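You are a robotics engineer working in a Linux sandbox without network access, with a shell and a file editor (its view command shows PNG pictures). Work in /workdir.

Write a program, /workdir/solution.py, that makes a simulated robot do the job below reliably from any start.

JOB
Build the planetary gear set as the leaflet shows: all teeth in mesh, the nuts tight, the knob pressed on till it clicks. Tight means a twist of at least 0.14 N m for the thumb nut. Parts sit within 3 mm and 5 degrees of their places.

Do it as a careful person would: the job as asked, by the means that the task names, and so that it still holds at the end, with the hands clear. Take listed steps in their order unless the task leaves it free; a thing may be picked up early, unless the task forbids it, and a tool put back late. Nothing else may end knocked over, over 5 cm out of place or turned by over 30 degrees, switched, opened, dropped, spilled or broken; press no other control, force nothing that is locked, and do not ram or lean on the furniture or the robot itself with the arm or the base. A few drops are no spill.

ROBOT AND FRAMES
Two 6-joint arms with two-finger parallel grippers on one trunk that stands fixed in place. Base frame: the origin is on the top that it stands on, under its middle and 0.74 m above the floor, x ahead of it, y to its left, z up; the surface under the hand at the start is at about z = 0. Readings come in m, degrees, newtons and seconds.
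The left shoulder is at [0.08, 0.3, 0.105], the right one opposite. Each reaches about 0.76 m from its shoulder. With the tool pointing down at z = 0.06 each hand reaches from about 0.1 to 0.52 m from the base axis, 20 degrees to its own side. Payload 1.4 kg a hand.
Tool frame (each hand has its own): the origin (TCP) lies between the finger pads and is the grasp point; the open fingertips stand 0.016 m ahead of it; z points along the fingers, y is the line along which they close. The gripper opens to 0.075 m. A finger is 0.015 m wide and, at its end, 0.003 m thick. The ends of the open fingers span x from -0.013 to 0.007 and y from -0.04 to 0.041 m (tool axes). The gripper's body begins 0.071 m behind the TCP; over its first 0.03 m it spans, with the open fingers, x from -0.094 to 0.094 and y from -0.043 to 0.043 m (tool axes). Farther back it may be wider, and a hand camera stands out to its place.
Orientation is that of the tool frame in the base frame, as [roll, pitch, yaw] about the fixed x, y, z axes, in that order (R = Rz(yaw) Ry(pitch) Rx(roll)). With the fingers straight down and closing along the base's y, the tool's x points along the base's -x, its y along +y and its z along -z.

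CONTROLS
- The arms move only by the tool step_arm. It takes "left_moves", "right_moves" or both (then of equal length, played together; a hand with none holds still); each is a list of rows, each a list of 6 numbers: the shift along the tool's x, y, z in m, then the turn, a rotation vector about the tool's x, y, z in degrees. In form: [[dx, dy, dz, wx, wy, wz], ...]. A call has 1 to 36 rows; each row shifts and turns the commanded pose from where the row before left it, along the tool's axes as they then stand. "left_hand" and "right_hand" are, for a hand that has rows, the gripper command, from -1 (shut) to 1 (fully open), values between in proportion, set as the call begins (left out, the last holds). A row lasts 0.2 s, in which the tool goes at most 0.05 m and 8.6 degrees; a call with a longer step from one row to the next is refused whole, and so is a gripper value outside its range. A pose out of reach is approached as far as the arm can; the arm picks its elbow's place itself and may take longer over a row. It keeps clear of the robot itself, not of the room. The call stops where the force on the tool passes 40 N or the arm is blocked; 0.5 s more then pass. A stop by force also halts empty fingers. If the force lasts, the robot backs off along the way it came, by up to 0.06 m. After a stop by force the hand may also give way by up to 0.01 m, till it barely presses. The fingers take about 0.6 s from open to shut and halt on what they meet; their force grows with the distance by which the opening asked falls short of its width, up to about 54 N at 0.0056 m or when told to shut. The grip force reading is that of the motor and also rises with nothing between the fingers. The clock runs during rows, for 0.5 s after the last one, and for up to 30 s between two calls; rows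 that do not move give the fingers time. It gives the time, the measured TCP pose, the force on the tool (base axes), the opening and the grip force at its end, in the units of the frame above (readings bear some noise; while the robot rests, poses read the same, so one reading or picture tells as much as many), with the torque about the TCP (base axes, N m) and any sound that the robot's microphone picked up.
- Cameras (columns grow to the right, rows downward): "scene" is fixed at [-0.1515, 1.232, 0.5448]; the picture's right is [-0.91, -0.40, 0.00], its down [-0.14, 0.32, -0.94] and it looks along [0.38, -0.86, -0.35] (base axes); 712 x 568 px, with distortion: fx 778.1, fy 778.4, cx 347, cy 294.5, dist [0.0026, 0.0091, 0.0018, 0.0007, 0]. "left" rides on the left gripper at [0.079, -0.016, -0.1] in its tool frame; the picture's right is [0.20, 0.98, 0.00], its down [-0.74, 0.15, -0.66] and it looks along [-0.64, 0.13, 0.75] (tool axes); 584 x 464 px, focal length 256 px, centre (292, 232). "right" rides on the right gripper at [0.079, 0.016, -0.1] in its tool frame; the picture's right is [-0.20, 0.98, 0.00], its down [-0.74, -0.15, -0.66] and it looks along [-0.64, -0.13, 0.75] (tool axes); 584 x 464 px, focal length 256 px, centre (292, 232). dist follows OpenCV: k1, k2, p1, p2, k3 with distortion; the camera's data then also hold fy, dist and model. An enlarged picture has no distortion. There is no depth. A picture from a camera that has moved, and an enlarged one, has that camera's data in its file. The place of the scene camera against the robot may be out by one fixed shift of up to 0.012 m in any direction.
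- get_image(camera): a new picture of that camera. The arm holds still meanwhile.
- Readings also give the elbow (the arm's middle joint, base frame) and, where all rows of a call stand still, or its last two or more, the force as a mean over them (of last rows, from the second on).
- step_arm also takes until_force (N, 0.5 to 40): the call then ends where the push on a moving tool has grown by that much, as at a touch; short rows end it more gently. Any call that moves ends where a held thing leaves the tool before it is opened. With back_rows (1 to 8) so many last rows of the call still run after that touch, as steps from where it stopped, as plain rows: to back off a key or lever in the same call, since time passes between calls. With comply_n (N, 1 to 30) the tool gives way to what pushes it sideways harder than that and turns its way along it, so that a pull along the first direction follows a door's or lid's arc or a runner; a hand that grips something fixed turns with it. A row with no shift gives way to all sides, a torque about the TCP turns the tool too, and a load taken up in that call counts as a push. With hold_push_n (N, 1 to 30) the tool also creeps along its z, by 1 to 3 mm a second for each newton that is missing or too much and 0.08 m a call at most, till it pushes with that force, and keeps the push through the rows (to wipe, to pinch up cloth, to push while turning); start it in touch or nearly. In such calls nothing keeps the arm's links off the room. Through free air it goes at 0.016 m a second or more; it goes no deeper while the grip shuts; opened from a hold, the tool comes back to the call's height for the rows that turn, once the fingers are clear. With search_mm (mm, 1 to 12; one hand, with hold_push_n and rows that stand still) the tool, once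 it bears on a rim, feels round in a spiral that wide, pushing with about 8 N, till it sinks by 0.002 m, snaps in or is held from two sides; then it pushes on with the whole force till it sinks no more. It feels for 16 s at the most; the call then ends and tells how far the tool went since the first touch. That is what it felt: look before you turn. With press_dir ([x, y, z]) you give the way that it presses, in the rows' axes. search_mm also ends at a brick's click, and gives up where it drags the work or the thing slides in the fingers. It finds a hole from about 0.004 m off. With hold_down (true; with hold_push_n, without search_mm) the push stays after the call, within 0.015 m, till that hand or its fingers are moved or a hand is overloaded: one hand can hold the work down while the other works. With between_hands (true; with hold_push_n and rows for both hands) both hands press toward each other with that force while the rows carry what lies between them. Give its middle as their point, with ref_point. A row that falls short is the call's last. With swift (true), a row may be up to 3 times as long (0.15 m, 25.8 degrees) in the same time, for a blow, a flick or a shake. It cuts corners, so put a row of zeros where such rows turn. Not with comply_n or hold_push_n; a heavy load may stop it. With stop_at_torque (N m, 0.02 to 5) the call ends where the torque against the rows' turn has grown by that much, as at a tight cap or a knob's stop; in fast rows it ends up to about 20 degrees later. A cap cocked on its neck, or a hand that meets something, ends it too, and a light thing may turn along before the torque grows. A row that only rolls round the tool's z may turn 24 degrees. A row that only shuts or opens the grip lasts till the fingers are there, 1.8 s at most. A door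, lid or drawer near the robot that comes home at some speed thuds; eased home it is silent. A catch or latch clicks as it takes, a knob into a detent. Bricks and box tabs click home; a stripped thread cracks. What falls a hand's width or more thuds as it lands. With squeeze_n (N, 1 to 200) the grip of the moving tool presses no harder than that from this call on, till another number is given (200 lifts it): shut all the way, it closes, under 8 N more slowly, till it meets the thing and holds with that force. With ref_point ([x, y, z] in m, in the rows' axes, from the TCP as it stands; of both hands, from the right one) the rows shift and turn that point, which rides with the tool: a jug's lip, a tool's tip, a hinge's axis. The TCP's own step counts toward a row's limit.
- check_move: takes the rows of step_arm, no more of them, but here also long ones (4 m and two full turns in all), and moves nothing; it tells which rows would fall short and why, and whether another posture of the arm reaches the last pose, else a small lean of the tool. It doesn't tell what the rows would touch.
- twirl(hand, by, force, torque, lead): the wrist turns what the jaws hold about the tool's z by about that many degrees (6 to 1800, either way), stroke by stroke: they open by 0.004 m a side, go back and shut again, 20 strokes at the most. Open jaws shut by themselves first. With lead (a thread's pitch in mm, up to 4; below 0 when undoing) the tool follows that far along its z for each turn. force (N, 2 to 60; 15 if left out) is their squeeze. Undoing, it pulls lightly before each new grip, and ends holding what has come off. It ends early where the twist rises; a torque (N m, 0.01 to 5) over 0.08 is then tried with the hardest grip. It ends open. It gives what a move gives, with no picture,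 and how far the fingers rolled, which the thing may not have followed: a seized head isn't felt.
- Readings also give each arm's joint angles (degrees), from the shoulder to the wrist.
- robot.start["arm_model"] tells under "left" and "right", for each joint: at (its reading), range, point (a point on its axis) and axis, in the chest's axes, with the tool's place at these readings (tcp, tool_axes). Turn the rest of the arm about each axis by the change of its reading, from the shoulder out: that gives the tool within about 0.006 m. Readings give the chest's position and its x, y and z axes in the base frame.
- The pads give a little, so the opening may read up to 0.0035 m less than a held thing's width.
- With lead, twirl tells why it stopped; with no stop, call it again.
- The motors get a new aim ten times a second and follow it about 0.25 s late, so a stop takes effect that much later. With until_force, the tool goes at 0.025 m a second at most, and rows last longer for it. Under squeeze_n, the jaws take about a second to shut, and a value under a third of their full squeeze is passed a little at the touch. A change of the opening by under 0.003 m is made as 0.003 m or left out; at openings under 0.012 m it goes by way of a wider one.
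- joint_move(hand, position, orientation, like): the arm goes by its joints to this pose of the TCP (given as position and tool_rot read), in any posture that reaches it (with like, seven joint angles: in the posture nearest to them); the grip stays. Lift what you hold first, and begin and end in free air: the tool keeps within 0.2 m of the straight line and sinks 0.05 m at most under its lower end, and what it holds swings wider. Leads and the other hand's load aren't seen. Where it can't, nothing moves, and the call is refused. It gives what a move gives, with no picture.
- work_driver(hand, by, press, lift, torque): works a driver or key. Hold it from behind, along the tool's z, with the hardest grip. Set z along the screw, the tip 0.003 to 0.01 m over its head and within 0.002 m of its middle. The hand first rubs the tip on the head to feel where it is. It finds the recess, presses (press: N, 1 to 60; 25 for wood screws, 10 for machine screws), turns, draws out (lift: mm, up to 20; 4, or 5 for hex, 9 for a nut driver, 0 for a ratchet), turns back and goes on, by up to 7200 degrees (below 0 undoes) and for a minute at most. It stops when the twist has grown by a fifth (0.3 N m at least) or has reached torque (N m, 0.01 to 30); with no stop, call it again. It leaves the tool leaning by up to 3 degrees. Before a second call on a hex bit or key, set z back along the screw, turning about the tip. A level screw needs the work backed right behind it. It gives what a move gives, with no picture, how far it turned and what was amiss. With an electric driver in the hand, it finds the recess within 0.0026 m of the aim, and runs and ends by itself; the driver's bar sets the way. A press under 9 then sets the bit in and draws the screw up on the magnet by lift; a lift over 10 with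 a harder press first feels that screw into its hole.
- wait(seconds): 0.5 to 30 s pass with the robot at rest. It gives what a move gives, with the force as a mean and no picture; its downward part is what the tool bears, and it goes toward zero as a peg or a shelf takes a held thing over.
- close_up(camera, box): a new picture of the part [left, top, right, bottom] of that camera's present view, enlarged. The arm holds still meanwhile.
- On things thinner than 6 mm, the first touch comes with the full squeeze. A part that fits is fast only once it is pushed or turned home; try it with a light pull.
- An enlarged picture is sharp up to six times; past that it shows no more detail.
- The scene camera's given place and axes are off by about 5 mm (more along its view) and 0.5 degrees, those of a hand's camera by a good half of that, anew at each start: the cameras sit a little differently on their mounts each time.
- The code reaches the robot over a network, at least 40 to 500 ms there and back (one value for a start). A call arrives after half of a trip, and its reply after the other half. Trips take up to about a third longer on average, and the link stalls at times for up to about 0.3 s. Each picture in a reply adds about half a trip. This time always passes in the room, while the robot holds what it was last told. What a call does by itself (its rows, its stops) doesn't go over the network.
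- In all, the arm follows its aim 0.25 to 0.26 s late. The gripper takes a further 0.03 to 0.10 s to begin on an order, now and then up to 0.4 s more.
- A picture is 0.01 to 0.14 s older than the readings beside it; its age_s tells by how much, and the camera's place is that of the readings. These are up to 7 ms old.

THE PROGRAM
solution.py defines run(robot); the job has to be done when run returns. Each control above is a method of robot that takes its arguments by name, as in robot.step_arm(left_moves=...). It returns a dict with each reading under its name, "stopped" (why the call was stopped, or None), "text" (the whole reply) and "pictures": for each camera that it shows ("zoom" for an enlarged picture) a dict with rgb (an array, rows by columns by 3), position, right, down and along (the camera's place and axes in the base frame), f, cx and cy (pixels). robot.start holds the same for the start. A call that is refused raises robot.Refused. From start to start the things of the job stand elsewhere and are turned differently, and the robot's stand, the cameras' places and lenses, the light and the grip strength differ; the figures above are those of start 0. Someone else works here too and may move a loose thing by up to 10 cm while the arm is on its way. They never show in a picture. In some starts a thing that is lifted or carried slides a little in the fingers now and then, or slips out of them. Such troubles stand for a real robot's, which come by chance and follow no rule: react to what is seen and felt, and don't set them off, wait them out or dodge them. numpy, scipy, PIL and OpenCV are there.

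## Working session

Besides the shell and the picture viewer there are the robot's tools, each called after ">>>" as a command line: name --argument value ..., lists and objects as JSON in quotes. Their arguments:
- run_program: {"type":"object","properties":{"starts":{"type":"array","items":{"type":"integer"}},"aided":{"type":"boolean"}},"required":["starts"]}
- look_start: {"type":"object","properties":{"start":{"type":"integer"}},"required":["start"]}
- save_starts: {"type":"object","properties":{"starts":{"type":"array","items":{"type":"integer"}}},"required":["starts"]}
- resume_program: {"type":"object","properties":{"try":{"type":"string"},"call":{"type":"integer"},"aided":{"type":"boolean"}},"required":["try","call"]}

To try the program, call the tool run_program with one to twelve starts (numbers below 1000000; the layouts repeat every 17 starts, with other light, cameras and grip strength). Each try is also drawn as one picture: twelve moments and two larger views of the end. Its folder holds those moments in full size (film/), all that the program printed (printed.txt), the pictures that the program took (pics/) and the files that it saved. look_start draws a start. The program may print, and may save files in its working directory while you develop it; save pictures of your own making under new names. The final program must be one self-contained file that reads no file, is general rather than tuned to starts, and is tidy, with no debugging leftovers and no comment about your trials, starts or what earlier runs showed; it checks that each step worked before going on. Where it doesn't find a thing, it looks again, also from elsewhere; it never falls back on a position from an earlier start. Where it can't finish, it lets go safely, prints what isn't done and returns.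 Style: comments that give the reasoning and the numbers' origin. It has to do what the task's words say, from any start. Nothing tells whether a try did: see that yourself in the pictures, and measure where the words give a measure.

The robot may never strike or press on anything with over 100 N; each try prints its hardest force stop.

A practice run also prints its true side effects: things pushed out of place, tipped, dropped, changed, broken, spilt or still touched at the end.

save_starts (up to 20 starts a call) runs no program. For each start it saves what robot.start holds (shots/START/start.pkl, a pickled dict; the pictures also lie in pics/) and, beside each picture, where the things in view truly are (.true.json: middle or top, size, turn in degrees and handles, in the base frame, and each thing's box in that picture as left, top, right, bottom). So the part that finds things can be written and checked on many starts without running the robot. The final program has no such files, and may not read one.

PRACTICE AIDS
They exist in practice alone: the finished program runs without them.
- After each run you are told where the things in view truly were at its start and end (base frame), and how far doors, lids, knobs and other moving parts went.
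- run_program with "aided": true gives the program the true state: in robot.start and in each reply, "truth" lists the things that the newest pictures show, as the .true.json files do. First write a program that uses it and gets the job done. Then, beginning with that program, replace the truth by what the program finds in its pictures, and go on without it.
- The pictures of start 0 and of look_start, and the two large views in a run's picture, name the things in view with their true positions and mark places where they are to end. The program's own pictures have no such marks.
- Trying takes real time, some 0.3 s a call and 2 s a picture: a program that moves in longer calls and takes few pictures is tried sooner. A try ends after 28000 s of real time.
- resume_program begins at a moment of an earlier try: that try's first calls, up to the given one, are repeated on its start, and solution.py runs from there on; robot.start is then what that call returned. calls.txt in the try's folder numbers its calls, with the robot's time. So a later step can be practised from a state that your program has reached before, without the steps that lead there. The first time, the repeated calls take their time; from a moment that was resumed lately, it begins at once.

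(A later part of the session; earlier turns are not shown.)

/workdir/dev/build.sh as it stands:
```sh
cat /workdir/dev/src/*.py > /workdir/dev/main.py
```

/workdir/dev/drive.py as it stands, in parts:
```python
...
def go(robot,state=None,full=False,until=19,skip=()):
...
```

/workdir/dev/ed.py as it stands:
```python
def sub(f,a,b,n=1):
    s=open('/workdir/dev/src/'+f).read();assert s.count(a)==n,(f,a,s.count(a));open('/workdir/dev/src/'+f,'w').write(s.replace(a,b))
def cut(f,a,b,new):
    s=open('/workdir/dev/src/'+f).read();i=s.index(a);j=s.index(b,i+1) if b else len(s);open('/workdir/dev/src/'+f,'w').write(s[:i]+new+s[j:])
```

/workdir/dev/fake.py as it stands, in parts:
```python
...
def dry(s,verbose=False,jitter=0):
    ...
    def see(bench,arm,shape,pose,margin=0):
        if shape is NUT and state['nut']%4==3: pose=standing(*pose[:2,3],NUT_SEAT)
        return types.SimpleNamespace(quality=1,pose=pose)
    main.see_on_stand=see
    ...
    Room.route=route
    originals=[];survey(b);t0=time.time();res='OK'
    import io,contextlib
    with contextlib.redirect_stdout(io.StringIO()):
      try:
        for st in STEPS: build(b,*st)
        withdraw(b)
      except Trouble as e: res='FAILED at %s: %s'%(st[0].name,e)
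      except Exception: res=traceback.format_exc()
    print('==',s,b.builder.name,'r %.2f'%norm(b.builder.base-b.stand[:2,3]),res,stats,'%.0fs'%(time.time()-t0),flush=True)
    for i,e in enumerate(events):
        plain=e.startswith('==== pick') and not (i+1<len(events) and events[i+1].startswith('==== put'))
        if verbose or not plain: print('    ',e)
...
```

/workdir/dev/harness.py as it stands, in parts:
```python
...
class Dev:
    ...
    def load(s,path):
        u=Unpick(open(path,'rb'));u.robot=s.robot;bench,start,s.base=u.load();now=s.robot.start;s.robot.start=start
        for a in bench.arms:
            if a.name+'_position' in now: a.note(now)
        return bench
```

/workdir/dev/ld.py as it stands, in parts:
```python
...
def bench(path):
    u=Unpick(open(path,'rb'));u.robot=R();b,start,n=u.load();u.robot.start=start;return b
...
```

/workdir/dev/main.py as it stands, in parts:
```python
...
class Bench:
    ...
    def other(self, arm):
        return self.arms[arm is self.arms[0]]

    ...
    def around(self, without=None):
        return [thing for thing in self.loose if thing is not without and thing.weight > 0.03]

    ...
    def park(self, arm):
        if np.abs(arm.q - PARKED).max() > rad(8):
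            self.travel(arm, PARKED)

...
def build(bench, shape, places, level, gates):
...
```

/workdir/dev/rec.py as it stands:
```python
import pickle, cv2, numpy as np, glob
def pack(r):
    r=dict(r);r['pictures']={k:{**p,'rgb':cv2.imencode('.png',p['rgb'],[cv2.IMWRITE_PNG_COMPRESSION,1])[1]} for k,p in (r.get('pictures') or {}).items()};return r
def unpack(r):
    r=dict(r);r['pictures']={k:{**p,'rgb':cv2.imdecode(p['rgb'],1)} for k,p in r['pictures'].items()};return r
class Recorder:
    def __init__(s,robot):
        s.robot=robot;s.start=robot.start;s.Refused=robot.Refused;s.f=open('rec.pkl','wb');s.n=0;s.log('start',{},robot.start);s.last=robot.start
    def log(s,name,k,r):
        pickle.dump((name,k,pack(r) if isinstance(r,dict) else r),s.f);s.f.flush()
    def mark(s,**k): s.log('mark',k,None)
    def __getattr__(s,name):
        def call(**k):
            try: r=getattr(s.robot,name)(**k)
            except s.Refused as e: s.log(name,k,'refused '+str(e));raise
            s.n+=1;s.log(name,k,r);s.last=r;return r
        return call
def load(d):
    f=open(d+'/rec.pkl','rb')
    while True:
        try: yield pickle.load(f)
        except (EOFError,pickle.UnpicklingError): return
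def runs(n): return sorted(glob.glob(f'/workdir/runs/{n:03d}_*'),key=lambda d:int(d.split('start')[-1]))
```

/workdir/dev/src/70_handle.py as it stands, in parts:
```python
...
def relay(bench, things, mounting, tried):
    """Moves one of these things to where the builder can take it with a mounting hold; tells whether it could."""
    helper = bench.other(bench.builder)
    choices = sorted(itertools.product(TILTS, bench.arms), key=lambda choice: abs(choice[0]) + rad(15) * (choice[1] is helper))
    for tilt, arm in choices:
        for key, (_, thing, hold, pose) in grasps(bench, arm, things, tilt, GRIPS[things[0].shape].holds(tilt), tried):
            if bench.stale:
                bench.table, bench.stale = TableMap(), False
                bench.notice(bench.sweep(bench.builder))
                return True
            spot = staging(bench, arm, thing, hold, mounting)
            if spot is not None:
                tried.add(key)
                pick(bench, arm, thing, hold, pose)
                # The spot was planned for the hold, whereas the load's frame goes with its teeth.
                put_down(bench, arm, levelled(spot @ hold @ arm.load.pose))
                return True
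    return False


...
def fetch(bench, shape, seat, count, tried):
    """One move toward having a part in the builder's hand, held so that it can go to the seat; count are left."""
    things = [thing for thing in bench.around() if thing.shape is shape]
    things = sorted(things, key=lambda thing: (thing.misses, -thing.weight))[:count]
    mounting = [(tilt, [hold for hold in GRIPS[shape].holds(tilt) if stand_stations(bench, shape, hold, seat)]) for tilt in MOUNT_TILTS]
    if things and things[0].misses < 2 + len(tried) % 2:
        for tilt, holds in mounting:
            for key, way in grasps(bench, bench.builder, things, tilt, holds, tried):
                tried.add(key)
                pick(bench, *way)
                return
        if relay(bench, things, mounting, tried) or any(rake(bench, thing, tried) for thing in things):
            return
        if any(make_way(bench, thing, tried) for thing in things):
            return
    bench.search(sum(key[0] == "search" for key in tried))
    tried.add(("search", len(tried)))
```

```bash
cd /workdir/dev; sed -i 's/SimpleNamespace(quality=1,pose=pose)/SimpleNamespace(quality=1,pose=pose,count=1)/; s/res=traceback.format_exc()/res=traceback.format_exc()[-200:].replace("\\n"," ")/' fake.py
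python - <<'E'
from ed import *
sub('70_handle.py','''    helper = bench.other(bench.builder)
    choices''','''    helper = bench.other(bench.builder)
    for arm in bench.arms:
        bench.park(arm)
    choices''')
sub('70_handle.py','''    things = [thing for thing in bench.around() if thing.shape is shape]
''','''    bench.park(bench.other(bench.builder))
    things = [thing for thing in bench.around() if thing.shape is shape]
''')
E
cat > fk.sh <<'E'
sh build.sh; (python fake.py "range(9)" $1 > f1.txt 2>&1 & python fake.py "range(9,17)" $1 > f2.txt 2>&1; wait); cat f1.txt f2.txt | grep -v 'screw\|put down' | sed 's/==== //; s/  */ /g' | cut -c1-130 | awk '/^==/{printf "\n%s ::",$0;next}{printf "%s;",$0}' | cut -c1-420
E
sh fk.sh; python - <<'E'
import pickle,numpy as np
L=pickle.load(open('/workdir/dev/layouts.pkl','rb'))
print()
for s in range(17):
    far=[(n,(p[:2,3]*1e3).round().astype(int).tolist(),round(min(np.hypot(p[0,3]-.06,p[1,3]-y) for y in(.3,-.3)),3)) for n,p in L[s]['things']]
    print(s,[f for f in far if f[2]>.63 and f[0]!='ring gear'])
print(L[2]['stand'][:2,3],L[2]['leaflet'][:2,3])
E
```

```text
== 0 left r 0.34 OK {'calls': 295, 'rows': 2203, 'checks': 15} 37s :: pick ring gear right [ 366. -306.] r 0.31 tilt 40.00;
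== 1 right r 0.40 OK {'calls': 329, 'rows': 2444, 'checks': 14} 37s :: pick long spacer right [ 685. -431.] r 0.64 tilt 45.00; rake ring gear [ 823. -399.] 0.10 [55. 25.] 1; rake ring gear [ 728. -429.] 0.10 [45. 25.] 1;
== 2 right r 0.39 OK {'calls': 329, 'rows': 2371, 'checks': 19} 32s :: rake thumb nut [ 749. -629.] 0.10 [64. 0.] 1; rake thumb nut [ 658. -586.] 0.10 [45. 0.] 1; pick knob right [ 132. -351.] r 0.09 tilt 0.00;
== 3 right r 0.31 OK {'calls': 264, 'rows': 2010, 'checks': 16} 28s ::
== 4 right r 0.29 OK {'calls': 323, 'rows': 2404, 'checks': 48} 34s :: pick planet gear left [142. 226.] r 0.11 tilt 0.00; pick ring gear right [ 703. -347.] r 0.64 tilt 40.00;
== 5 right r 0.36 OK {'calls': 358, 'rows': 2569, 'checks': 11} 37s :: rake ring gear [ 770. -479.] 0.10 [45. 0.] 1; pick ring gear right [ 673. -455.] r 0.63 tilt 40.00; rake carrier [ 643. -630.] 0.10 [45. 0.] 1; pick thumb nut right [ 713. -354.] r 0.66 tilt 45.00;
== 6 right r 0.32 OK {'calls': 293, 'rows': 2127, 'checks': 24} 34s :: pick ring gear right [ 652. -437.] r 0.61 tilt 40.00;
== 7 left r 0.33 OK {'calls': 294, 'rows': 2162, 'checks': 22} 32s :: pick ring gear right [ 408. -209.] r 0.36 tilt 0.00;
== 8 right r 0.35 OK {'calls': 293, 'rows': 2103, 'checks': 13} 31s :: pick ring gear right [ 712. -446.] r 0.67 tilt 45.00;
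== 9 right r 0.17 OK {'calls': 331, 'rows': 2535, 'checks': 206} 38s :: rake ring gear [ 749. -456.] 0.10 [45. 25.] 1; pick ring gear right [ 651. -477.] r 0.62 tilt 40.00; pick carrier right [ 568. -553.] r 0.57 tilt 40.00;
== 10 right r 0.29 OK {'calls': 322, 'rows': 2339, 'checks': 23} 35s :: pick ring gear right [ 663. -426.] r 0.62 tilt 40.00; pick long spacer right [ 616. -542.] r 0.61 tilt 40.00;
== 11 left r 0.28 OK {'calls': 293, 'rows': 2138, 'checks': 123} 32s :: pick thumb nut left [152. 289.] r 0.09 tilt 15.00;
== 12 right r 0.37 OK {'calls': 311, 'rows': 2433, 'checks': 21} 33s :: rake ring gear [ 744. -402.] 0.10 [45. 0.] 1; rake carrier [ 680. -574.] 0.10 [45. 0.] 1; pick carrier right [ 589. -534.] r 0.58 tilt 40.00;
== 13 right r 0.39 OK {'calls': 437, 'rows': 3195, 'checks': 5} 41s :: pick knob right [334. -27.] r 0.39 tilt 0.00; pick bearing right [432. 36.] r 0.50 tilt 40.00; rake ring gear [ 807. -389.] 0.06 [50. 0.] -1; rake ring gear [ 747. -382.] 0.10 [ 45. -25.] 1; pick ring gear right [ 662. -329.] r 0.60 tilt 40.00; rake carrier [ 663. -581.] 0.10 [45. 0.] 1; pick carrier right [ 572. -539.] r 0.57 tilt 45.00; pick thu
== 14 left r 0.32 OK {'calls': 325, 'rows': 2409, 'checks': 30} 36s :: pick ring gear right [ 519. -239.] r 0.46 tilt 0.00; pick thumb nut right [ 276. -303.] r 0.22 tilt 0.00;
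== 15 right r 0.29 OK {'calls': 293, 'rows': 2112, 'checks': 12} 33s :: pick ring gear right [ 649. -422.] r 0.60 tilt 25.00;
== 16 left r 0.34 OK {'calls': 295, 'rows': 2192, 'checks': 23} 37s :: pick ring gear right [ 520. -254.] r 0.46 tilt 40.00;

0 []
1 [('long spacer', [685, -431], np.float64(0.639))]
2 [('thumb nut', [749, -629], np.float64(0.763))]
3 []
4 []
5 [('carrier', [643, -630], np.float64(0.67)), ('thumb nut', [713, -354], np.float64(0.655))]
6 []
7 []
8 []
9 []
10 []
11 []
12 [('carrier', [680, -574], np.float64(0.678))]
13 [('carrier', [663, -581], np.float64(0.665))]
14 []
15 []
16 []
[ 0.446 -0.383] [ 0.65265093 -0.30978195]
```

```bash
cd /workdir; cat > solution.py <<'E'
import sys
sys.path.insert(0,'/workdir/dev')
from drive import *
def run(robot): go(robot,full=True)
E
cp solution.py dev/sol_full.py; rm -rf runs/0[01]*/pics runs/02[0-6]*/pics; df -h /workdir | tail -1
```

```text
/dev/vda        252G  9.4G   72G  12% /
```

>>> run_program --starts '[35,36,38,39,40,41,43,45,46,47,48,51]' --aided true

```text
start 35: the program ran to its end; ended at 594 s after 370 calls; force stops 0; side effects: none; picture: runs/028_start35/film.png
truly, at the start (base frame, m): gear stand middle [0.463, -0.307, 0.038], turned -46.0 degrees; short spacer middle [0.284, 0.039, 0.004], turned 84.0 degrees; sealed bearing middle [0.221, -0.179, 0.004], turned 16.0 degrees; planet gear middle [0.285, -0.241, 0.011], turned -33.0 degrees; sun gear middle [0.298, -0.126, 0.019], turned 164.0 degrees; long spacer middle [0.439, -0.12, 0.013], turned 83.0 degrees; short spacer middle [0.159, -0.271, 0.004], turned -176.0 degrees; sealed bearing middle [0.385, -0.078, 0.004], turned 89.0 degrees; ring gear middle [0.823, -0.399, 0.009], turned -176.0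 degrees; planet gear middle [0.366, 0.089, 0.011], turned -140.0 degrees; long spacer middle [0.377, -0.387, 0.013], turned 61.0 degrees; short spacer middle [0.361, -0.253, 0.004], turned -8.0 degrees; sealed bearing middle [0.38, -0.157, 0.004], turned 13.0 degrees; planet gear middle [0.099, -0.134, 0.011], turned -143.0 degrees; long spacer middle [0.685, -0.431, 0.013], turned 170.0 degrees; carrier plate middle [0.287, -0.495, 0.004], turned 143.0 degrees
truly, at the end (base frame, m): gear stand middle [0.463, -0.307, 0.038], turned -46.0 degrees; short spacer middle [0.102, 0.005, 0.004], turned 54.0 degrees; sealed bearing middle [0.221, -0.179, 0.004], turned 16.0 degrees; planet gear middle [0.285, -0.241, 0.011], turned -33.0 degrees; sun gear middle [0.298, -0.126, 0.019], turned 164.0 degrees; long spacer middle [0.439, -0.12, 0.013], turned 83.0 degrees; short spacer middle [0.159, -0.271, 0.004], turned -176.0 degrees; sealed bearing middle [0.385, -0.078, 0.004], turned 89.0 degrees; ring gear middle [0.823, -0.399, 0.009], turned -176.0 degrees; planet gear middle [0.366, 0.089, 0.011], turned -140.0 degrees; long spacer middle [0.377, -0.387, 0.013], turned 61.0 degrees; short spacer middle [0.361, -0.253, 0.004], turned -8.0 degrees; sealed bearing middle [0.38, -0.157, 0.004], turned 13.0 degrees; planet gear middle [0.099, -0.134, 0.011], turned -143.0 degrees; long spacer middle [0.685, -0.431, 0.013], turned 170.0 degrees; carrier plate middle [0.287, -0.495, 0.004], turned 143.0 degrees
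Trying again: the fingers did not close on the short spacer as they should
Trying again: the fingers did not close on the short spacer as they should
Trying again: the fingers did not close on the short spacer as they should
Trying again: the fingers did not close on the short spacer as they should
Trying again: the fingers did not close on the short spacer as they should
Trying again: the fingers did not close on the short spacer as they should
Trying again: the fingers did not close on the short spacer as they should
Trying again: the fingers did not close on the short spacer as they should
Trying again: the fingers did not close on the short spacer as they should
Trying again: the fingers did not close on the short spacer as they should
Trying again: the fingers did not close on the short spacer as they should
Trying again: the fingers did not close on the short spacer as they should
Trying again: the fingers did not close on the short spacer as they should
Trying again: the fingers did not close on the short spacer as they should
Trying again: the fingers did not close on the short spacer as they should
FAILED at 0 short spacer it did not work out in 16 tries
calls 370 real 566 cpu 53

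start 36: the program ran to its end; ended at 1927 s after 1547 calls; force stops 0; side effects: none; picture: runs/028_start36/film.png
truly, at the start (base frame, m): gear stand middle [0.446, -0.383, 0.038], turned -48.0 degrees; short spacer middle [0.331, -0.106, 0.004], turned -27.0 degrees; sealed bearing middle [0.356, -0.507, 0.004], turned -44.0 degrees; planet gear middle [0.12, -0.207, 0.011], turned 122.0 degrees; sun gear middle [0.211, -0.212, 0.019], turned -54.0 degrees; long spacer middle [0.273, -0.46, 0.013], turned -59.0 degrees; short spacer middle [0.377, -0.287, 0.004], turned -77.0 degrees; sealed bearing middle [0.193, -0.123, 0.004], turned -26.0 degrees; ring gear middle [0.615, -0.499, 0.009], turned -44.0 degrees; planet gear middle [0.302, 0.019, 0.011], turned -84.0 degrees; long spacer middle [0.319, -0.438, 0.013], turned 14.0 degrees; short spacer middle [0.558, -0.293, 0.004], turned -21.0 degrees; sealed bearing middle [0.466, -0.212, 0.004], turned -83.0 degrees; planet gear middle [0.304, -0.299, 0.011], turned 65.0 degrees; long spacer middle [0.452, -0.545, 0.013], turned 131.0 degrees; carrier plate middle [0.522, -0.678, 0.004], turned 150.0 degrees
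truly, at the end (base frame, m): gear stand middle [0.446, -0.383, 0.038], turned -48.0 degrees; planet gear middle [0.12, -0.207, 0.011], turned 122.0 degrees; sun gear middle [0.211, -0.212, 0.019], turned -54.0 degrees; long spacer middle [0.273, -0.46, 0.013], turned -59.0 degrees; short spacer middle [0.473, -0.359, 0.018], turned -80.0 degrees; ring gear middle [0.615, -0.499, 0.009], turned -44.0 degrees; planet gear middle [0.412, -0.373, 0.033], turned -156.0 degrees; long spacer middle [0.319, -0.438, 0.013], turned 14.0 degrees; short spacer middle [0.453, -0.419, 0.018], turned -10.0 degrees; sealed bearing middle [0.453, -0.418, 0.026], turned 8.0 degrees; planet gear middle [0.472, -0.359, 0.033], turned 134.0 degrees; long spacer middle [0.452, -0.545, 0.013], turned 131.0 degrees; carrier plate middle [0.522, -0.678, 0.004], turned 150.0 degrees; thumb nut middle [0.478, -0.601, 0.007], turned 30.0 degrees; thumb nut middle [0.749, -0.634, 0.007], turned 168.0 degrees; thumb nut middle [0.583, -0.338, 0.007], turned -74.0 degrees
Trying again: no bearing where it was seen
FAILED at 8 planet gear it did not work out in 16 tries
calls 1547 real 1852 cpu 188

start 38: the program ran to its end; ended at 1692 s after 1022 calls; force stops 0; side effects: wg knob is still touched; picture: runs/028_start38/film.png
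truly, at the start (base frame, m): gear stand middle [0.324, -0.179, 0.038], turned -45.0 degrees; sealed bearing middle [0.448, -0.065, 0.004], turned 166.0 degrees; planet gear middle [0.16, 0.064, 0.011], turned 100.0 degrees; sun gear middle [0.061, 0.057, 0.019], turned 10.0 degrees; short spacer middle [0.155, -0.131, 0.004], turned -97.0 degrees; sealed bearing middle [0.285, -0.047, 0.004], turned -125.0 degrees; ring gear middle [0.703, -0.347, 0.009], turned 22.0 degrees; planet gear middle [0.068, -0.087, 0.011], turned -30.0 degrees; long spacer middle [0.162, -0.028, 0.013], turned -157.0 degrees; short spacer middle [0.239, 0.177, 0.004], turned -124.0 degrees; sealed bearing middle [0.001, -0.118, 0.004], turned -59.0 degrees; planet gear middle [0.142, 0.226, 0.011], turned 171.0 degrees; carrier plate middle [0.47, -0.376, 0.004], turned -114.0 degrees; thumb nut middle [0.465, -0.245, 0.007], turned -127.0 degrees; thumb nut middle [0.421, -0.274, 0.007], turned 113.0 degrees; thumb nut middle [0.163, -0.263, 0.007], turned -26.0 degrees
truly, at the end (base frame, m): gear stand middle [0.323, -0.179, 0.038], turned -45.0 degrees; planet gear middle [0.289, -0.17, 0.033], turned 42.0 degrees; sun gear middle [0.323, -0.179, 0.041], turned -114.0 degrees; long spacer middle [0.333, -0.213, 0.042], turned -84.0 degrees; ring gear middle [0.324, -0.179, 0.031], turned 25.0 degrees; planet gear middle [0.349, -0.153, 0.033], turned -60.0 degrees; long spacer middle [0.289, -0.17, 0.042], turned 160.0 degrees; planet gear middle [0.333, -0.213, 0.033], turned 69.0 degrees; long spacer middle [0.349, -0.153, 0.042], turned -132.0 degrees; carrier plate middle [0.325, -0.188, 0.059], turned -165.0 degrees; thumb nut middle [0.333, -0.214, 0.071], turned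 -124.0 degrees; thumb nut middle [0.288, -0.17, 0.071], turned 115.0 degrees; thumb nut middle [0.349, -0.153, 0.071], turned 28.0 degrees; hand knob middle [0.059, -0.492, 0.205], turned -39.0 degrees
Trying again: the knob is not where it was
Trying again: the knob is not where it was
Trying again: the knob is not where it was
Trying again: the knob is not where it was
FAILED at 18 knob it did not work out in 4 tries
calls 1022 real 4259 cpu 123

start 39: the program ran to its end; ended at 1894 s after 1143 calls; force stops 0; side effects: wg knob is still touched; picture: runs/028_start39/film.png
truly, at the start (base frame, m): gear stand middle [0.416, -0.268, 0.038], turned -43.0 degrees; short spacer middle [0.484, -0.142, 0.004], turned 146.0 degrees; sealed bearing middle [0.28, -0.15, 0.004], turned 178.0 degrees; planet gear middle [0.133, -0.207, 0.011], turned -112.0 degrees; sun gear middle [0.361, 0.078, 0.019], turned 68.0 degrees; long spacer middle [0.557, -0.305, 0.013], turned 70.0 degrees; short spacer middle [0.314, -0.077, 0.004], turned -154.0 degrees; sealed bearing middle [0.245, -0.189, 0.004], turned 91.0 degrees; ring gear middle [0.77, -0.479, 0.009], turned 31.0 degrees; planet gear middle [0.321, -0.435, 0.011], turned -2.0 degrees; long spacer middle [0.514, -0.164, 0.013], turned 7.0 degrees; short spacer middle [0.203, -0.325, 0.004], turned -1.0 degrees; sealed bearing middle [0.583, -0.268, 0.004], turned -163.0 degrees; planet gear middle [0.38, -0.11, 0.011], turned 131.0 degrees; long spacer middle [0.387, -0.405, 0.013], turned 150.0 degrees; carrier plate middle [0.643, -0.63, 0.004], turned 88.0 degrees
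truly, at the end (base frame, m): gear stand middle [0.415, -0.268, 0.038], turned -44.0 degrees; planet gear middle [0.44, -0.243, 0.033], turned -98.0 degrees; sun gear middle [0.415, -0.269, 0.041], turned 13.0 degrees; long spacer middle [0.425, -0.303, 0.042], turned 39.0 degrees; ring gear middle [0.416, -0.268, 0.031], turned 12.0 degrees; planet gear middle [0.38, -0.26, 0.033], turned 30.0 degrees; long spacer middle [0.38, -0.26, 0.042], turned -114.0 degrees; planet gear middle [0.425, -0.303, 0.033], turned 110.0 degrees; long spacer middle [0.44, -0.242, 0.042], turned -179.0 degrees; carrier plate middle [0.406, -0.266, 0.059], turned 76.0 degrees; thumb nut middle [0.425, -0.303, 0.071], turned 172.0 degrees; thumb nut middle [0.38, -0.26, 0.071], turned 91.0 degrees; thumb nut middle [0.439, -0.242, 0.071], turned 82.0 degrees; hand knob middle [0.073, -0.482, 0.203], turned 12.0 degrees; leaflet middle [-0.198, 0.593, 0.133], turned -45.0 degrees; leaflet middle [0.121, 0.864, 0.133], turned 135.0 degrees
Trying again: the bearing does not go on
Trying again: the knob is not where it was
Trying again: the knob is not where it was
Trying again: the knob is not where it was
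Trying again: the knob is not where it was
FAILED at 18 knob it did not work out in 4 tries
calls 1143 real 4625 cpu 133

start 40: the program ran to its end; ended at 2578 s after 2006 calls; force stops 0; side effects: none; picture: runs/028_start40/film.png
truly, at the start (base frame, m): gear stand middle [0.38, -0.3, 0.038], turned -42.0 degrees; short spacer middle [0.292, -0.197, 0.004], turned 113.0 degrees; sealed bearing middle [0.16, 0.055, 0.004], turned 36.0 degrees; planet gear middle [0.237, -0.084, 0.011], turned -41.0 degrees; sun gear middle [0.22, 0.028, 0.019], turned -48.0 degrees; long spacer middle [0.457, -0.455, 0.013], turned -26.0 degrees; short spacer middle [0.471, -0.407, 0.004], turned -36.0 degrees; sealed bearing middle [0.119, -0.061, 0.004], turned 167.0 degrees; ring gear middle [0.652, -0.437, 0.009], turned -144.0 degrees; planet gear middle [0.217, -0.165, 0.011], turned 30.0 degrees; long spacer middle [0.332, -0.45, 0.013], turned 172.0 degrees; short spacer middle [0.539, -0.397, 0.004], turned -66.0 degrees; sealed bearing middle [0.253, -0.348, 0.004], turned -70.0 degrees; planet gear middle [0.134, -0.368, 0.011], turned 20.0 degrees; long spacer middle [0.451, -0.159, 0.013], turned -155.0 degrees; carrier plate middle [0.416, -0.576, 0.004], turned -178.0 degrees
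truly, at the end (base frame, m): gear stand middle [0.38, -0.3, 0.038], turned -42.0 degrees; planet gear middle [0.345, -0.293, 0.033], turned -93.0 degrees; sun gear middle [0.38, -0.301, 0.041], turned -62.0 degrees; long spacer middle [0.392, -0.334, 0.042], turned 67.0 degrees; ring gear middle [0.381, -0.299, 0.031], turned 167.0 degrees; planet gear middle [0.405, -0.273, 0.033], turned -14.0 degrees; long spacer middle [0.405, -0.273, 0.042], turned -155.0 degrees; planet gear middle [0.392, -0.334, 0.033], turned 117.0 degrees; long spacer middle [0.345, -0.293, 0.042], turned -122.0 degrees; carrier plate middle [0.383, -0.308, 0.059], turned -162.0 degrees; thumb nut middle [0.345, -0.293, 0.071], turned 44.0 degrees; thumb nut middle [0.404, -0.273, 0.071], turned 54.0 degrees; thumb nut middle [0.391, -0.334, 0.071], turned 73.0 degrees; hand knob middle [0.29, -0.007, 0.017], turned 158.0 degrees; leaflet middle [-0.238, 0.575, 0.133], turned -45.0 degrees; leaflet middle [0.05, 0.864, 0.133], turned 135.0 degrees
Trying again: the planet gear has to be taken another way
Trying again: the planet gear has to be taken another way
Trying again: the planet gear has to be taken another way
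Trying again: no knob where it was seen
Trying again: no knob where it was seen
Trying again: no knob where it was seen
Trying again: no knob where it was seen
FAILED at 18 knob it did not work out in 16 tries
calls 2006 real 5099 cpu 224

start 41: the program ran to its end; ended at 1514 s after 944 calls; force stops 0; side effects: wg knob is still touched; picture: runs/028_start41/film.png
truly, at the start (base frame, m): gear stand middle [0.372, 0.195, 0.038], turned 176.0 degrees; short spacer middle [0.186, 0.04, 0.004], turned -61.0 degrees; sealed bearing middle [0.188, 0.299, 0.004], turned 151.0 degrees; planet gear middle [0.385, 0.343, 0.011], turned -97.0 degrees; sun gear middle [0.423, 0.595, 0.019], turned -83.0 degrees; long spacer middle [0.281, 0.048, 0.013], turned 82.0 degrees; short spacer middle [0.151, 0.169, 0.004], turned -89.0 degrees; sealed bearing middle [0.213, 0.423, 0.004], turned -107.0 degrees; ring gear middle [0.408, -0.209, 0.009], turned 14.0 degrees; long spacer middle [0.17, 0.095, 0.013], turned -95.0 degrees; short spacer middle [0.312, 0.538, 0.004], turned 98.0 degrees; sealed bearing middle [0.437, 0.479, 0.004], turned 30.0 degrees; planet gear middle [0.268, 0.335, 0.011], turned 108.0 degrees; long spacer middle [0.487, -0.038, 0.013], turned -114.0 degrees; carrier plate middle [0.354, 0.025, 0.004], turned -97.0 degrees; thumb nut middle [0.225, 0.164, 0.007], turned 73.0 degrees
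truly, at the end (base frame, m): gear stand middle [0.376, 0.197, 0.038], turned 172.0 degrees; planet gear middle [0.348, 0.219, 0.033], turned -143.0 degrees; sun gear middle [0.376, 0.197, 0.041], turned 17.0 degrees; ring gear middle [0.377, 0.198, 0.031], turned 151.0 degrees; planet gear middle [0.371, 0.162, 0.033], turned 91.0 degrees; long spacer middle [0.371, 0.161, 0.042], turned -57.0 degrees; sealed bearing middle [0.348, 0.219, 0.025], turned 31.0 degrees; planet gear middle [0.409, 0.211, 0.033], turned 65.0 degrees; carrier plate middle [0.384, 0.201, 0.059], turned -68.0 degrees; thumb nut middle [0.409, 0.21, 0.071], turned 107.0 degrees; thumb nut middle [0.371, 0.161, 0.071], turned 107.0 degrees; thumb nut middle [0.347, 0.219, 0.071], turned 77.0 degrees; hand knob middle [0.068, 0.478, 0.2], turned -123.0 degrees
Trying again: the ring gear has to be taken another way
Trying again: the ring gear slipped out
Trying again: the knob is not where it was
Trying again: the knob is not where it was
Trying again: the knob is not where it was
Trying again: the knob is not where it was
FAILED at 18 knob it did not work out in 4 tries
calls 944 real 4152 cpu 121

start 43: the program ran to its end; ended at 1560 s after 1278 calls; force stops 0; side effects: wg knob is still touched; picture: runs/028_start43/film.png
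truly, at the start (base frame, m): gear stand middle [0.187, -0.414, 0.038], turned 66.0 degrees; short spacer middle [0.267, -0.528, 0.004], turned -11.0 degrees; sealed bearing middle [0.436, -0.293, 0.004], turned 124.0 degrees; planet gear middle [0.035, -0.144, 0.011], turned -71.0 degrees; sun gear middle [0.376, -0.16, 0.019], turned -76.0 degrees; long spacer middle [0.357, -0.43, 0.013], turned -160.0 degrees; short spacer middle [0.171, -0.062, 0.004], turned -52.0 degrees; sealed bearing middle [0.433, -0.391, 0.004], turned 61.0 degrees; ring gear middle [0.749, -0.456, 0.009], turned 20.0 degrees; planet gear middle [0.313, -0.306, 0.011], turned 152.0 degrees; long spacer middle [0.469, -0.451, 0.013], turned -91.0 degrees; short spacer middle [0.358, -0.227, 0.004], turned -17.0 degrees; sealed bearing middle [0.215, -0.027, 0.004], turned -90.0 degrees; planet gear middle [0.213, -0.134, 0.011], turned -166.0 degrees; long spacer middle [0.461, -0.534, 0.013], turned -90.0 degrees; carrier plate middle [0.568, -0.553, 0.004], turned -107.0 degrees
truly, at the end (base frame, m): gear stand middle [0.187, -0.414, 0.038], turned 65.0 degrees; planet gear middle [0.155, -0.399, 0.033], turned 163.0 degrees; sun gear middle [0.187, -0.414, 0.041], turned -128.0 degrees; ring gear middle [0.186, -0.413, 0.031], turned -22.0 degrees; planet gear middle [0.216, -0.393, 0.033], turned 90.0 degrees; long spacer middle [0.217, -0.393, 0.042], turned -73.0 degrees; planet gear middle [0.19, -0.449, 0.033], turned 85.0 degrees; long spacer middle [0.19, -0.45, 0.042], turned 138.0 degrees; carrier plate middle [0.194, -0.41, 0.059], turned -55.0 degrees; thumb nut middle [0.216, -0.393, 0.071], turned -15.0 degrees; thumb nut middle [0.19, -0.45, 0.071], turned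 -140.0 degrees; thumb nut middle [0.154, -0.399, 0.071], turned 95.0 degrees; hand knob middle [0.061, -0.484, 0.208], turned -136.0 degrees; leaflet middle [-0.238, 0.505, 0.133], turned -45.0 degrees; leaflet middle [0.05, 0.793, 0.133], turned 135.0 degrees
Trying again: no planet gear where it was seen
Trying again: the knob is not where it was
Trying again: the knob is not where it was
Trying again: the knob is not where it was
Trying again: the knob is not where it was
FAILED at 18 knob it did not work out in 4 tries
calls 1278 real 4266 cpu 129

start 45: the program ran to its end; ended at 1730 s after 1021 calls; force stops 0; side effects: wg knob is still touched; picture: runs/028_start45/film.png
truly, at the start (base frame, m): gear stand middle [0.31, 0.164, 0.038], turned -97.0 degrees; short spacer middle [0.429, 0.22, 0.004], turned 124.0 degrees; sealed bearing middle [0.407, 0.279, 0.004], turned -174.0 degrees; planet gear middle [0.458, 0.528, 0.011], turned 19.0 degrees; sun gear middle [0.34, 0.515, 0.019], turned -22.0 degrees; long spacer middle [0.182, 0.172, 0.013], turned -161.0 degrees; short spacer middle [0.445, 0.078, 0.004], turned -42.0 degrees; sealed bearing middle [0.365, 0.434, 0.004], turned -56.0 degrees; ring gear middle [0.39, -0.171, 0.009], turned 170.0 degrees; planet gear middle [0.403, 0.348, 0.011], turned -108.0 degrees; long spacer middle [0.265, -0.132, 0.013], turned -51.0 degrees; short spacer middle [0.449, 0.162, 0.004], turned -167.0 degrees; sealed bearing middle [0.262, 0.387, 0.004], turned 108.0 degrees; planet gear middle [0.243, 0.322, 0.011], turned 96.0 degrees; long spacer middle [0.11, 0.098, 0.013], turned -127.0 degrees; carrier plate middle [0.124, -0.126, 0.004], turned 7.0 degrees
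truly, at the end (base frame, m): gear stand middle [0.31, 0.164, 0.038], turned -97.0 degrees; short spacer middle [0.346, 0.16, 0.018], turned 51.0 degrees; sealed bearing middle [0.289, 0.135, 0.025], turned 164.0 degrees; planet gear middle [0.29, 0.135, 0.033], turned -117.0 degrees; sun gear middle [0.31, 0.164, 0.041], turned -84.0 degrees; short spacer middle [0.289, 0.135, 0.018], turned 56.0 degrees; sealed bearing middle [0.296, 0.197, 0.025], turned -38.0 degrees; ring gear middle [0.311, 0.165, 0.031], turned 171.0 degrees; planet gear middle [0.296, 0.198, 0.033], turned -145.0 degrees; short spacer middle [0.296, 0.197, 0.018], turned -49.0 degrees; planet gear middle [0.346, 0.16, 0.033], turned 63.0 degrees; long spacer middle [0.296, 0.197, 0.042], turned -72.0 degrees; carrier plate middle [0.307, 0.172, 0.059], turned 23.0 degrees; thumb nut middle [0.346, 0.16, 0.071], turned 174.0 degrees; thumb nut middle [0.289, 0.135, 0.071], turned -137.0 degrees; thumb nut middle [0.296, 0.197, 0.071], turned -161.0 degrees
Trying again: the knob is not where it was
Trying again: the knob is not where it was
Trying again: the knob is not where it was
Trying again: the knob is not where it was
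FAILED at 18 knob it did not work out in 4 tries
calls 1021 real 4600 cpu 119

start 46: the program ran to its end; ended at 1667 s after 1004 calls; force stops 0; side effects: wg knob is still touched; picture: runs/028_start46/film.png
truly, at the start (base frame, m): gear stand middle [0.431, -0.287, 0.038], turned -40.0 degrees; short spacer middle [0.373, -0.388, 0.004], turned -138.0 degrees; sealed bearing middle [0.254, -0.201, 0.004], turned -87.0 degrees; sun gear middle [0.394, -0.133, 0.019], turned -60.0 degrees; long spacer middle [0.505, -0.553, 0.013], turned -154.0 degrees; short spacer middle [0.463, -0.065, 0.004], turned 79.0 degrees; sealed bearing middle [0.035, -0.11, 0.004], turned 30.0 degrees; ring gear middle [0.744, -0.402, 0.009], turned -105.0 degrees; planet gear middle [0.278, -0.066, 0.011], turned 159.0 degrees; long spacer middle [0.236, -0.293, 0.013], turned -84.0 degrees; short spacer middle [0.17, -0.282, 0.004], turned 101.0 degrees; planet gear middle [0.102, 0.059, 0.011], turned 30.0 degrees; long spacer middle [0.406, -0.417, 0.013], turned 113.0 degrees; carrier plate middle [0.68, -0.574, 0.004], turned -129.0 degrees; thumb nut middle [0.515, -0.414, 0.007], turned -99.0 degrees; thumb nut middle [0.288, -0.491, 0.007], turned 178.0 degrees
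truly, at the end (base frame, m): gear stand middle [0.432, -0.29, 0.038], turned -38.0 degrees; planet gear middle [0.397, -0.285, 0.033], turned 154.0 degrees; sun gear middle [0.432, -0.29, 0.041], turned -144.0 degrees; long spacer middle [0.446, -0.323, 0.042], turned -104.0 degrees; ring gear middle [0.432, -0.29, 0.031], turned -100.0 degrees; planet gear middle [0.454, -0.261, 0.033], turned 126.0 degrees; long spacer middle [0.454, -0.261, 0.042], turned -79.0 degrees; planet gear middle [0.446, -0.322, 0.033], turned 1.0 degrees; long spacer middle [0.397, -0.284, 0.042], turned 133.0 degrees; carrier plate middle [0.434, -0.298, 0.059], turned -158.0 degrees; thumb nut middle [0.396, -0.285, 0.071], turned 3.0 degrees; thumb nut middle [0.454, -0.261, 0.071], turned -137.0 degrees; thumb nut middle [0.445, -0.323, 0.071], turned -143.0 degrees; hand knob middle [0.077, -0.478, 0.195], turned 27.0 degrees; leaflet middle [-0.203, 0.611, 0.133], turned -45.0 degrees; purple tray middle [-0.202, 0.187, 0.014], turned -48.0 degrees
Trying again: the right arm can't reach
Trying again: the knob is not where it was
Trying again: the knob is not where it was
Trying again: the knob is not where it was
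Trying again: the knob is not where it was
FAILED at 18 knob it did not work out in 4 tries
calls 1004 real 3995 cpu 118

start 47: the program ran to its end; ended at 1682 s after 1148 calls; force stops 0; side effects: wg knob is still touched; picture: runs/028_start47/film.png
truly, at the start (base frame, m): gear stand middle [0.447, -0.326, 0.038], turned -50.0 degrees; short spacer middle [0.379, -0.528, 0.004], turned 0.0 degrees; sealed bearing middle [0.542, -0.211, 0.004], turned 96.0 degrees; planet gear middle [0.462, -0.1, 0.011], turned 95.0 degrees; sun gear middle [0.185, -0.05, 0.019], turned -37.0 degrees; long spacer middle [0.494, -0.151, 0.013], turned 149.0 degrees; short spacer middle [0.25, -0.369, 0.004], turned -92.0 degrees; sealed bearing middle [0.354, -0.194, 0.004], turned -4.0 degrees; ring gear middle [0.807, -0.389, 0.009], turned 109.0 degrees; planet gear middle [0.273, -0.433, 0.011], turned -107.0 degrees; long spacer middle [0.498, -0.435, 0.013], turned -166.0 degrees; short spacer middle [0.532, -0.408, 0.004], turned 45.0 degrees; sealed bearing middle [0.432, 0.036, 0.004], turned 25.0 degrees; planet gear middle [0.219, -0.237, 0.011], turned 8.0 degrees; long spacer middle [0.595, -0.22, 0.013], turned -150.0 degrees; carrier plate middle [0.663, -0.581, 0.004], turned 176.0 degrees
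truly, at the end (base frame, m): gear stand middle [0.446, -0.325, 0.038], turned -49.0 degrees; planet gear middle [0.453, -0.36, 0.033], turned 112.0 degrees; sun gear middle [0.446, -0.325, 0.041], turned -74.0 degrees; long spacer middle [0.474, -0.302, 0.042], turned 133.0 degrees; ring gear middle [0.448, -0.325, 0.031], turned 84.0 degrees; planet gear middle [0.413, -0.313, 0.033], turned -123.0 degrees; long spacer middle [0.413, -0.313, 0.042], turned -152.0 degrees; planet gear middle [0.474, -0.302, 0.033], turned 6.0 degrees; long spacer middle [0.453, -0.361, 0.042], turned 178.0 degrees; carrier plate middle [0.448, -0.335, 0.059], turned -170.0 degrees; thumb nut middle [0.474, -0.302, 0.071], turned -129.0 degrees; thumb nut middle [0.453, -0.361, 0.071], turned 67.0 degrees; thumb nut middle [0.412, -0.313, 0.071], turned 40.0 degrees; hand knob middle [0.034, -0.498, 0.217], turned -151.0 degrees; leaflet middle [-0.193, 0.591, 0.133], turned -45.0 degrees; leaflet middle [0.121, 0.864, 0.133], turned 135.0 degrees
Trying again: no bearing where it was seen
Trying again: the knob is not where it was
Trying again: the knob is not where it was
Trying again: the knob is not where it was
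Trying again: the knob is not where it was
FAILED at 18 knob it did not work out in 4 tries
calls 1148 real 4845 cpu 123

start 48: the program ran to its end; ended at 1658 s after 1041 calls; force stops 0; side effects: wg knob is still touched; picture: runs/028_start48/film.png
truly, at the start (base frame, m): gear stand middle [0.293, 0.074, 0.038], turned -94.0 degrees; short spacer middle [0.354, 0.219, 0.004], turned -156.0 degrees; sealed bearing middle [0.319, 0.268, 0.004], turned 165.0 degrees; planet gear middle [0.22, 0.423, 0.011], turned -59.0 degrees; sun gear middle [0.46, 0.299, 0.019], turned 42.0 degrees; sealed bearing middle [0.204, 0.186, 0.004], turned -179.0 degrees; ring gear middle [0.519, -0.239, 0.009], turned -13.0 degrees; planet gear middle [0.173, 0.28, 0.011], turned 110.0 degrees; long spacer middle [0.477, -0.045, 0.013], turned 85.0 degrees; short spacer middle [0.431, 0.099, 0.004], turned 146.0 degrees; sealed bearing middle [0.414, 0.031, 0.004], turned -114.0 degrees; planet gear middle [0.44, 0.159, 0.011], turned 134.0 degrees; long spacer middle [0.411, -0.136, 0.013], turned -125.0 degrees; carrier plate middle [0.185, -0.223, 0.004], turned 112.0 degrees; thumb nut middle [0.414, -0.022, 0.007], turned -149.0 degrees; thumb nut middle [0.276, -0.303, 0.007], turned -126.0 degrees
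truly, at the end (base frame, m): gear stand middle [0.293, 0.074, 0.038], turned -94.0 degrees; short spacer middle [0.329, 0.071, 0.018], turned -170.0 degrees; sealed bearing middle [0.278, 0.106, 0.025], turned -73.0 degrees; planet gear middle [0.278, 0.106, 0.033], turned -128.0 degrees; sun gear middle [0.293, 0.073, 0.041], turned 7.0 degrees; long spacer middle [0.33, 0.071, 0.042], turned -142.0 degrees; ring gear middle [0.295, 0.074, 0.031], turned -2.0 degrees; planet gear middle [0.329, 0.071, 0.033], turned 52.0 degrees; long spacer middle [0.278, 0.106, 0.042], turned 109.0 degrees; short spacer middle [0.274, 0.044, 0.018], turned 166.0 degrees; planet gear middle [0.274, 0.044, 0.033], turned 130.0 degrees; long spacer middle [0.274, 0.044, 0.042], turned -117.0 degrees; carrier plate middle [0.289, 0.066, 0.059], turned 146.0 degrees; thumb nut middle [0.278, 0.106, 0.071], turned -169.0 degrees; thumb nut middle [0.273, 0.044, 0.071], turned 76.0 degrees; thumb nut middle [0.329, 0.071, 0.071], turned 176.0 degrees
Trying again: no long spacer where it was seen
Trying again: the knob is not where it was
Trying again: the knob is not where it was
Trying again: the knob is not where it was
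Trying again: the knob is not where it was
FAILED at 18 knob it did not work out in 4 tries
calls 1041 real 4743 cpu 131

start 51: the program ran to its end; ended at 1562 s after 916 calls; force stops 0; side effects: wg knob is still touched; picture: runs/028_start51/film.png
truly, at the start (base frame, m): gear stand middle [0.32, 0.087, 0.038], turned -87.0 degrees; short spacer middle [0.435, 0.359, 0.004], turned -168.0 degrees; sealed bearing middle [0.42, 0.491, 0.004], turned 102.0 degrees; planet gear middle [0.343, 0.309, 0.011], turned -128.0 degrees; sun gear middle [0.254, 0.222, 0.019], turned 26.0 degrees; long spacer middle [0.247, -0.126, 0.013], turned 120.0 degrees; short spacer middle [0.33, 0.201, 0.004], turned 150.0 degrees; sealed bearing middle [0.203, 0.444, 0.004], turned -86.0 degrees; ring gear middle [0.366, -0.306, 0.009], turned 55.0 degrees; planet gear middle [0.181, 0.219, 0.011], turned -20.0 degrees; long spacer middle [0.274, -0.174, 0.013], turned 106.0 degrees; short spacer middle [0.401, -0.061, 0.004], turned -57.0 degrees; sealed bearing middle [0.45, 0.271, 0.004], turned 144.0 degrees; planet gear middle [0.455, 0.097, 0.011], turned 20.0 degrees; carrier plate middle [0.168, 0.018, 0.004], turned 15.0 degrees; thumb nut middle [0.449, -0.068, 0.007], turned -129.0 degrees
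truly, at the end (base frame, m): gear stand middle [0.32, 0.087, 0.038], turned -86.0 degrees; short spacer middle [0.3, 0.117, 0.018], turned -88.0 degrees; sealed bearing middle [0.304, 0.055, 0.025], turned 34.0 degrees; planet gear middle [0.3, 0.117, 0.033], turned -165.0 degrees; sun gear middle [0.32, 0.087, 0.041], turned 40.0 degrees; long spacer middle [0.356, 0.09, 0.042], turned 153.0 degrees; short spacer middle [0.356, 0.09, 0.018], turned 136.0 degrees; ring gear middle [0.321, 0.088, 0.031], turned 55.0 degrees; planet gear middle [0.356, 0.09, 0.033], turned -35.0 degrees; long spacer middle [0.304, 0.055, 0.042], turned 109.0 degrees; sealed bearing middle [0.3, 0.118, 0.025], turned -89.0 degrees; planet gear middle [0.304, 0.055, 0.033], turned -87.0 degrees; long spacer middle [0.3, 0.117, 0.042], turned 87.0 degrees; carrier plate middle [0.314, 0.095, 0.059], turned 34.0 degrees; thumb nut middle [0.304, 0.055, 0.071], turned -157.0 degrees; thumb nut middle [0.356, 0.089, 0.071], turned 148.0 degrees
Trying again: no short spacer where it was seen
Trying again: the knob is not where it was
Trying again: the knob is not where it was
Trying again: the knob is not where it was
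Trying again: the knob is not where it was
FAILED at 18 knob it did not work out in 4 tries
calls 916 real 3953 cpu 121
```

```bash
cd /workdir/runs; grep -A26 'job 18' 028_start51/log.txt | cut -c1-150; for s in 38 39 41 43 45 46 47 48; do grep -A30 'job 18' 028_start$s/log.txt | grep 'closed\| seat\|seen knob' | head -4 | cut -c1-110; done; echo; grep closed 028_start35/log.txt | head -4; grep -h -B4 closed 028_*/log.txt | awk '/==== pick/{n=$4} /closed/{print n,$3}' | sort -k1,1 -k2,2n | awk '{if($1!=p){if(p)print p,lo,hi;p=$1;lo=$2};hi=$2}END{print p,lo,hi}'
```

```text
869 ######## job 18 knob t 1.49e+03 real 3.87e+03
869 ==== pick knob left [518.7 431.1] r 0.477 tilt 20
871 sight knob [ 0.3  1.3 -1. ] z -0.954 q0.91 n187 #202
873 sight knob [-0.7  0.3  0.8] z -0.15 q0.84 n193 #203
874 at grasp [0.8 0.  0.6] [-2.5 -0.9  0.3]
875 closed 42 [ 0.6  0.2 -0.1] [ 0.8 -0.1  1.2]
877 held knob [-0.5  0.5  0.1] lean 0.189 slid 0.832 [-0.5  0.5  0.1] 0.197 q0.83 n184 #204
879 stand [ 0.4 -0.5 -0.2 -2.3 -1.9  0.8] q0.68 n145 #205
880 held knob [ 0.  -0.1 -0. ] lean 0.233 slid 0.821 [ 0.  -0.1 -0.1] 0.233 q0.82 n184 #206
885 gate 63 [ 0.4  0.1 67.6] [-0.2  0.2  0.5]
886   sink -0.402 owed 0.598 [0.5 0.2 0.8]
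886 gate 60 [ 0.9 -0.4 56.6] [0.5 0.2 0.8]
887   sink 0.104 owed 1.1 [ 0.5 -0.4  2.6]
887 seat 53 [ 1.1 -0.2  0.1] [ 0.5 -0.4  2.6] [3. 2. 2.]
890 stand [ 0.6  0.1 -0.5  1.  -0.2 -1.7] q0.70 n159 #207
891 seen knob [0.3 0.3 0.5] z 52.9 q0.83 n159 #208
893 stand [-1.5 -1.4 -0.   0.2 -1.6  0.4] q0.82 n197 #209
894 seen knob [-0.2 -0.6 -1.2] z 51.8 q0.19 n154 #210
894 TROUBLE the knob is not where it was
897 look #211
897 found stand [0.4 2.1 0.  0.  0.  4.1] q0.83 n277 #212
899 stand [-0.6 -2.  -0.2 -0.  -2.8 -3.6] q0.81 n194 #213
900 seen knob [2.3 0.  1.7] z 54.6 q0.18 n154 #214
900 TROUBLE the knob is not where it was
903 look #215
903 found stand [1.2 1.4 0.  0.  0.  2.3] q0.85 n268 #216
905 stand [-0.8 -1.4 -0.3 -0.8 -2.4 -2. ] q0.81 n195 #217
979 closed 40.6 [ 0.9  0.2 -0. ] [1.4 1.3 1.3]
993 seat 53 [-0.2  1.3 -0.7] [-0.7 -0.1  0.6] [ 1.  0. -3.]
997 seen knob [ 0.1  0.4 -0.3] z 53.3 q0.88 n156 #208
1000 seen knob [2.4 0.3 0.3] z 54.2 q0.15 n153 #210
1105 closed 41.1 [0.3 0.1 1.4] [-0.2 -0.2  0.1]
1114 seat 53 [ 0.4  1.4 -1.1] [ 2.  -0.2  0.8] [3. 1. 2.]
1118 seen knob [ 0.2  0.8 -0.6] z 52.9 q0.83 n156 #229
1121 seen knob [-0.7  0.1 -1. ] z 52.6 q0.15 n154 #231
905 closed 42.2 [ 0.4 -0.7 -0.8] [-0.2  0.1  0. ]
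915 seat 53 [0.  1.2 0.1] [ 2.  -0.6  2.5] [ 2. -4. -1.]
919 seen knob [-0.7 -0.5 -0.9] z 53.7 q0.90 n157 #209
922 seen knob [-2.   0.8  0. ] z 54.2 q0.18 n156 #211
1236 closed 40.9 [ 0.8 -0.5 -0.4] [-0.8 -0.9 -0. ]
1248 seat 53 [ 0.8  1.2 -0.6] [ 1.  -0.3  2.7] [-1. -2. -1.]
1252 seen knob [ 0.5 -1.3 -0.7] z 53 q0.83 n157 #212
1255 seen knob [0.1 1.7 0.4] z 53.6 q0.16 n152 #214
982 closed 41 [ 0.  -0.4 -1. ] [-0.3 -0.9  0.3]
992 seat 53 [-0.6  1.1  0.2] [ 0.5 -0.6  0.9] [1. 1. 2.]
996 seen knob [ 0.3  1.  -0.5] z 52.9 q0.84 n155 #208
999 seen knob [-1.6 -0.2 -0.2] z 53.4 q0.12 n152 #210
967 closed 41.9 [-0.3  1.   2.4] [-0.5 -0.4 -0.1]
975 seat 53 [ 0.2 -0.2 -0.2] [ 3.1 -0.1  0.8] [ 2. -1. -2.]
979 seen knob [-0.  -0.2 -0.5] z 53.4 q0.88 n153 #207
982 seen knob [ 2.3 -0.7 -0.4] z 53.5 q0.18 n157 #209
1107 closed 42.1 [-0.   0.6 -2. ] [1.9 1.4 1.2]
1119 seat 53 [ 0.4  0.8 -0.9] [ 2.3 -0.3  1.4] [3. 0. 0.]
1123 seen knob [ 1.   0.2 -0.2] z 52.9 q0.72 n156 #232
1126 seen knob [ 1.1 -1.7 -1.6] z 51.7 q0.16 n157 #234
1003 closed 41.8 [ 0.6 -0.4 -0.2] [-0.9  0.5  0.3]
1012 seat 53 [1.  0.3 0.1] [-0.3  0.1  0.3] [ 3. -2.  3.]
1016 seen knob [-0.1  1.5 -0.4] z 52.9 q0.86 n153 #213
1019 seen knob [1.1 2.5 1.4] z 54.4 q0.22 n154 #215

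165 closed 0 [-0.7 -0.3 -0.3] [ 0.   0.2 -0. ]
174 closed 0 [-0.9  0.3 -1.1] [1.1 0.1 0.2]
185 closed 0 [0.  0.2 0.8] [0.7 1.5 0.5]
200 closed 0 [-0.1 -0.9  0.9] [ 0.1  0.1 -0.1]
bearing 20.1 20.9
carrier 20.8 21.5
knob 40.6 42.2
long 12.8 13.7
planet 26.6 28.1
ring 11.4 13.6
short 0 15.1
sun 16.2 16.8
thumb 24 25.2
```

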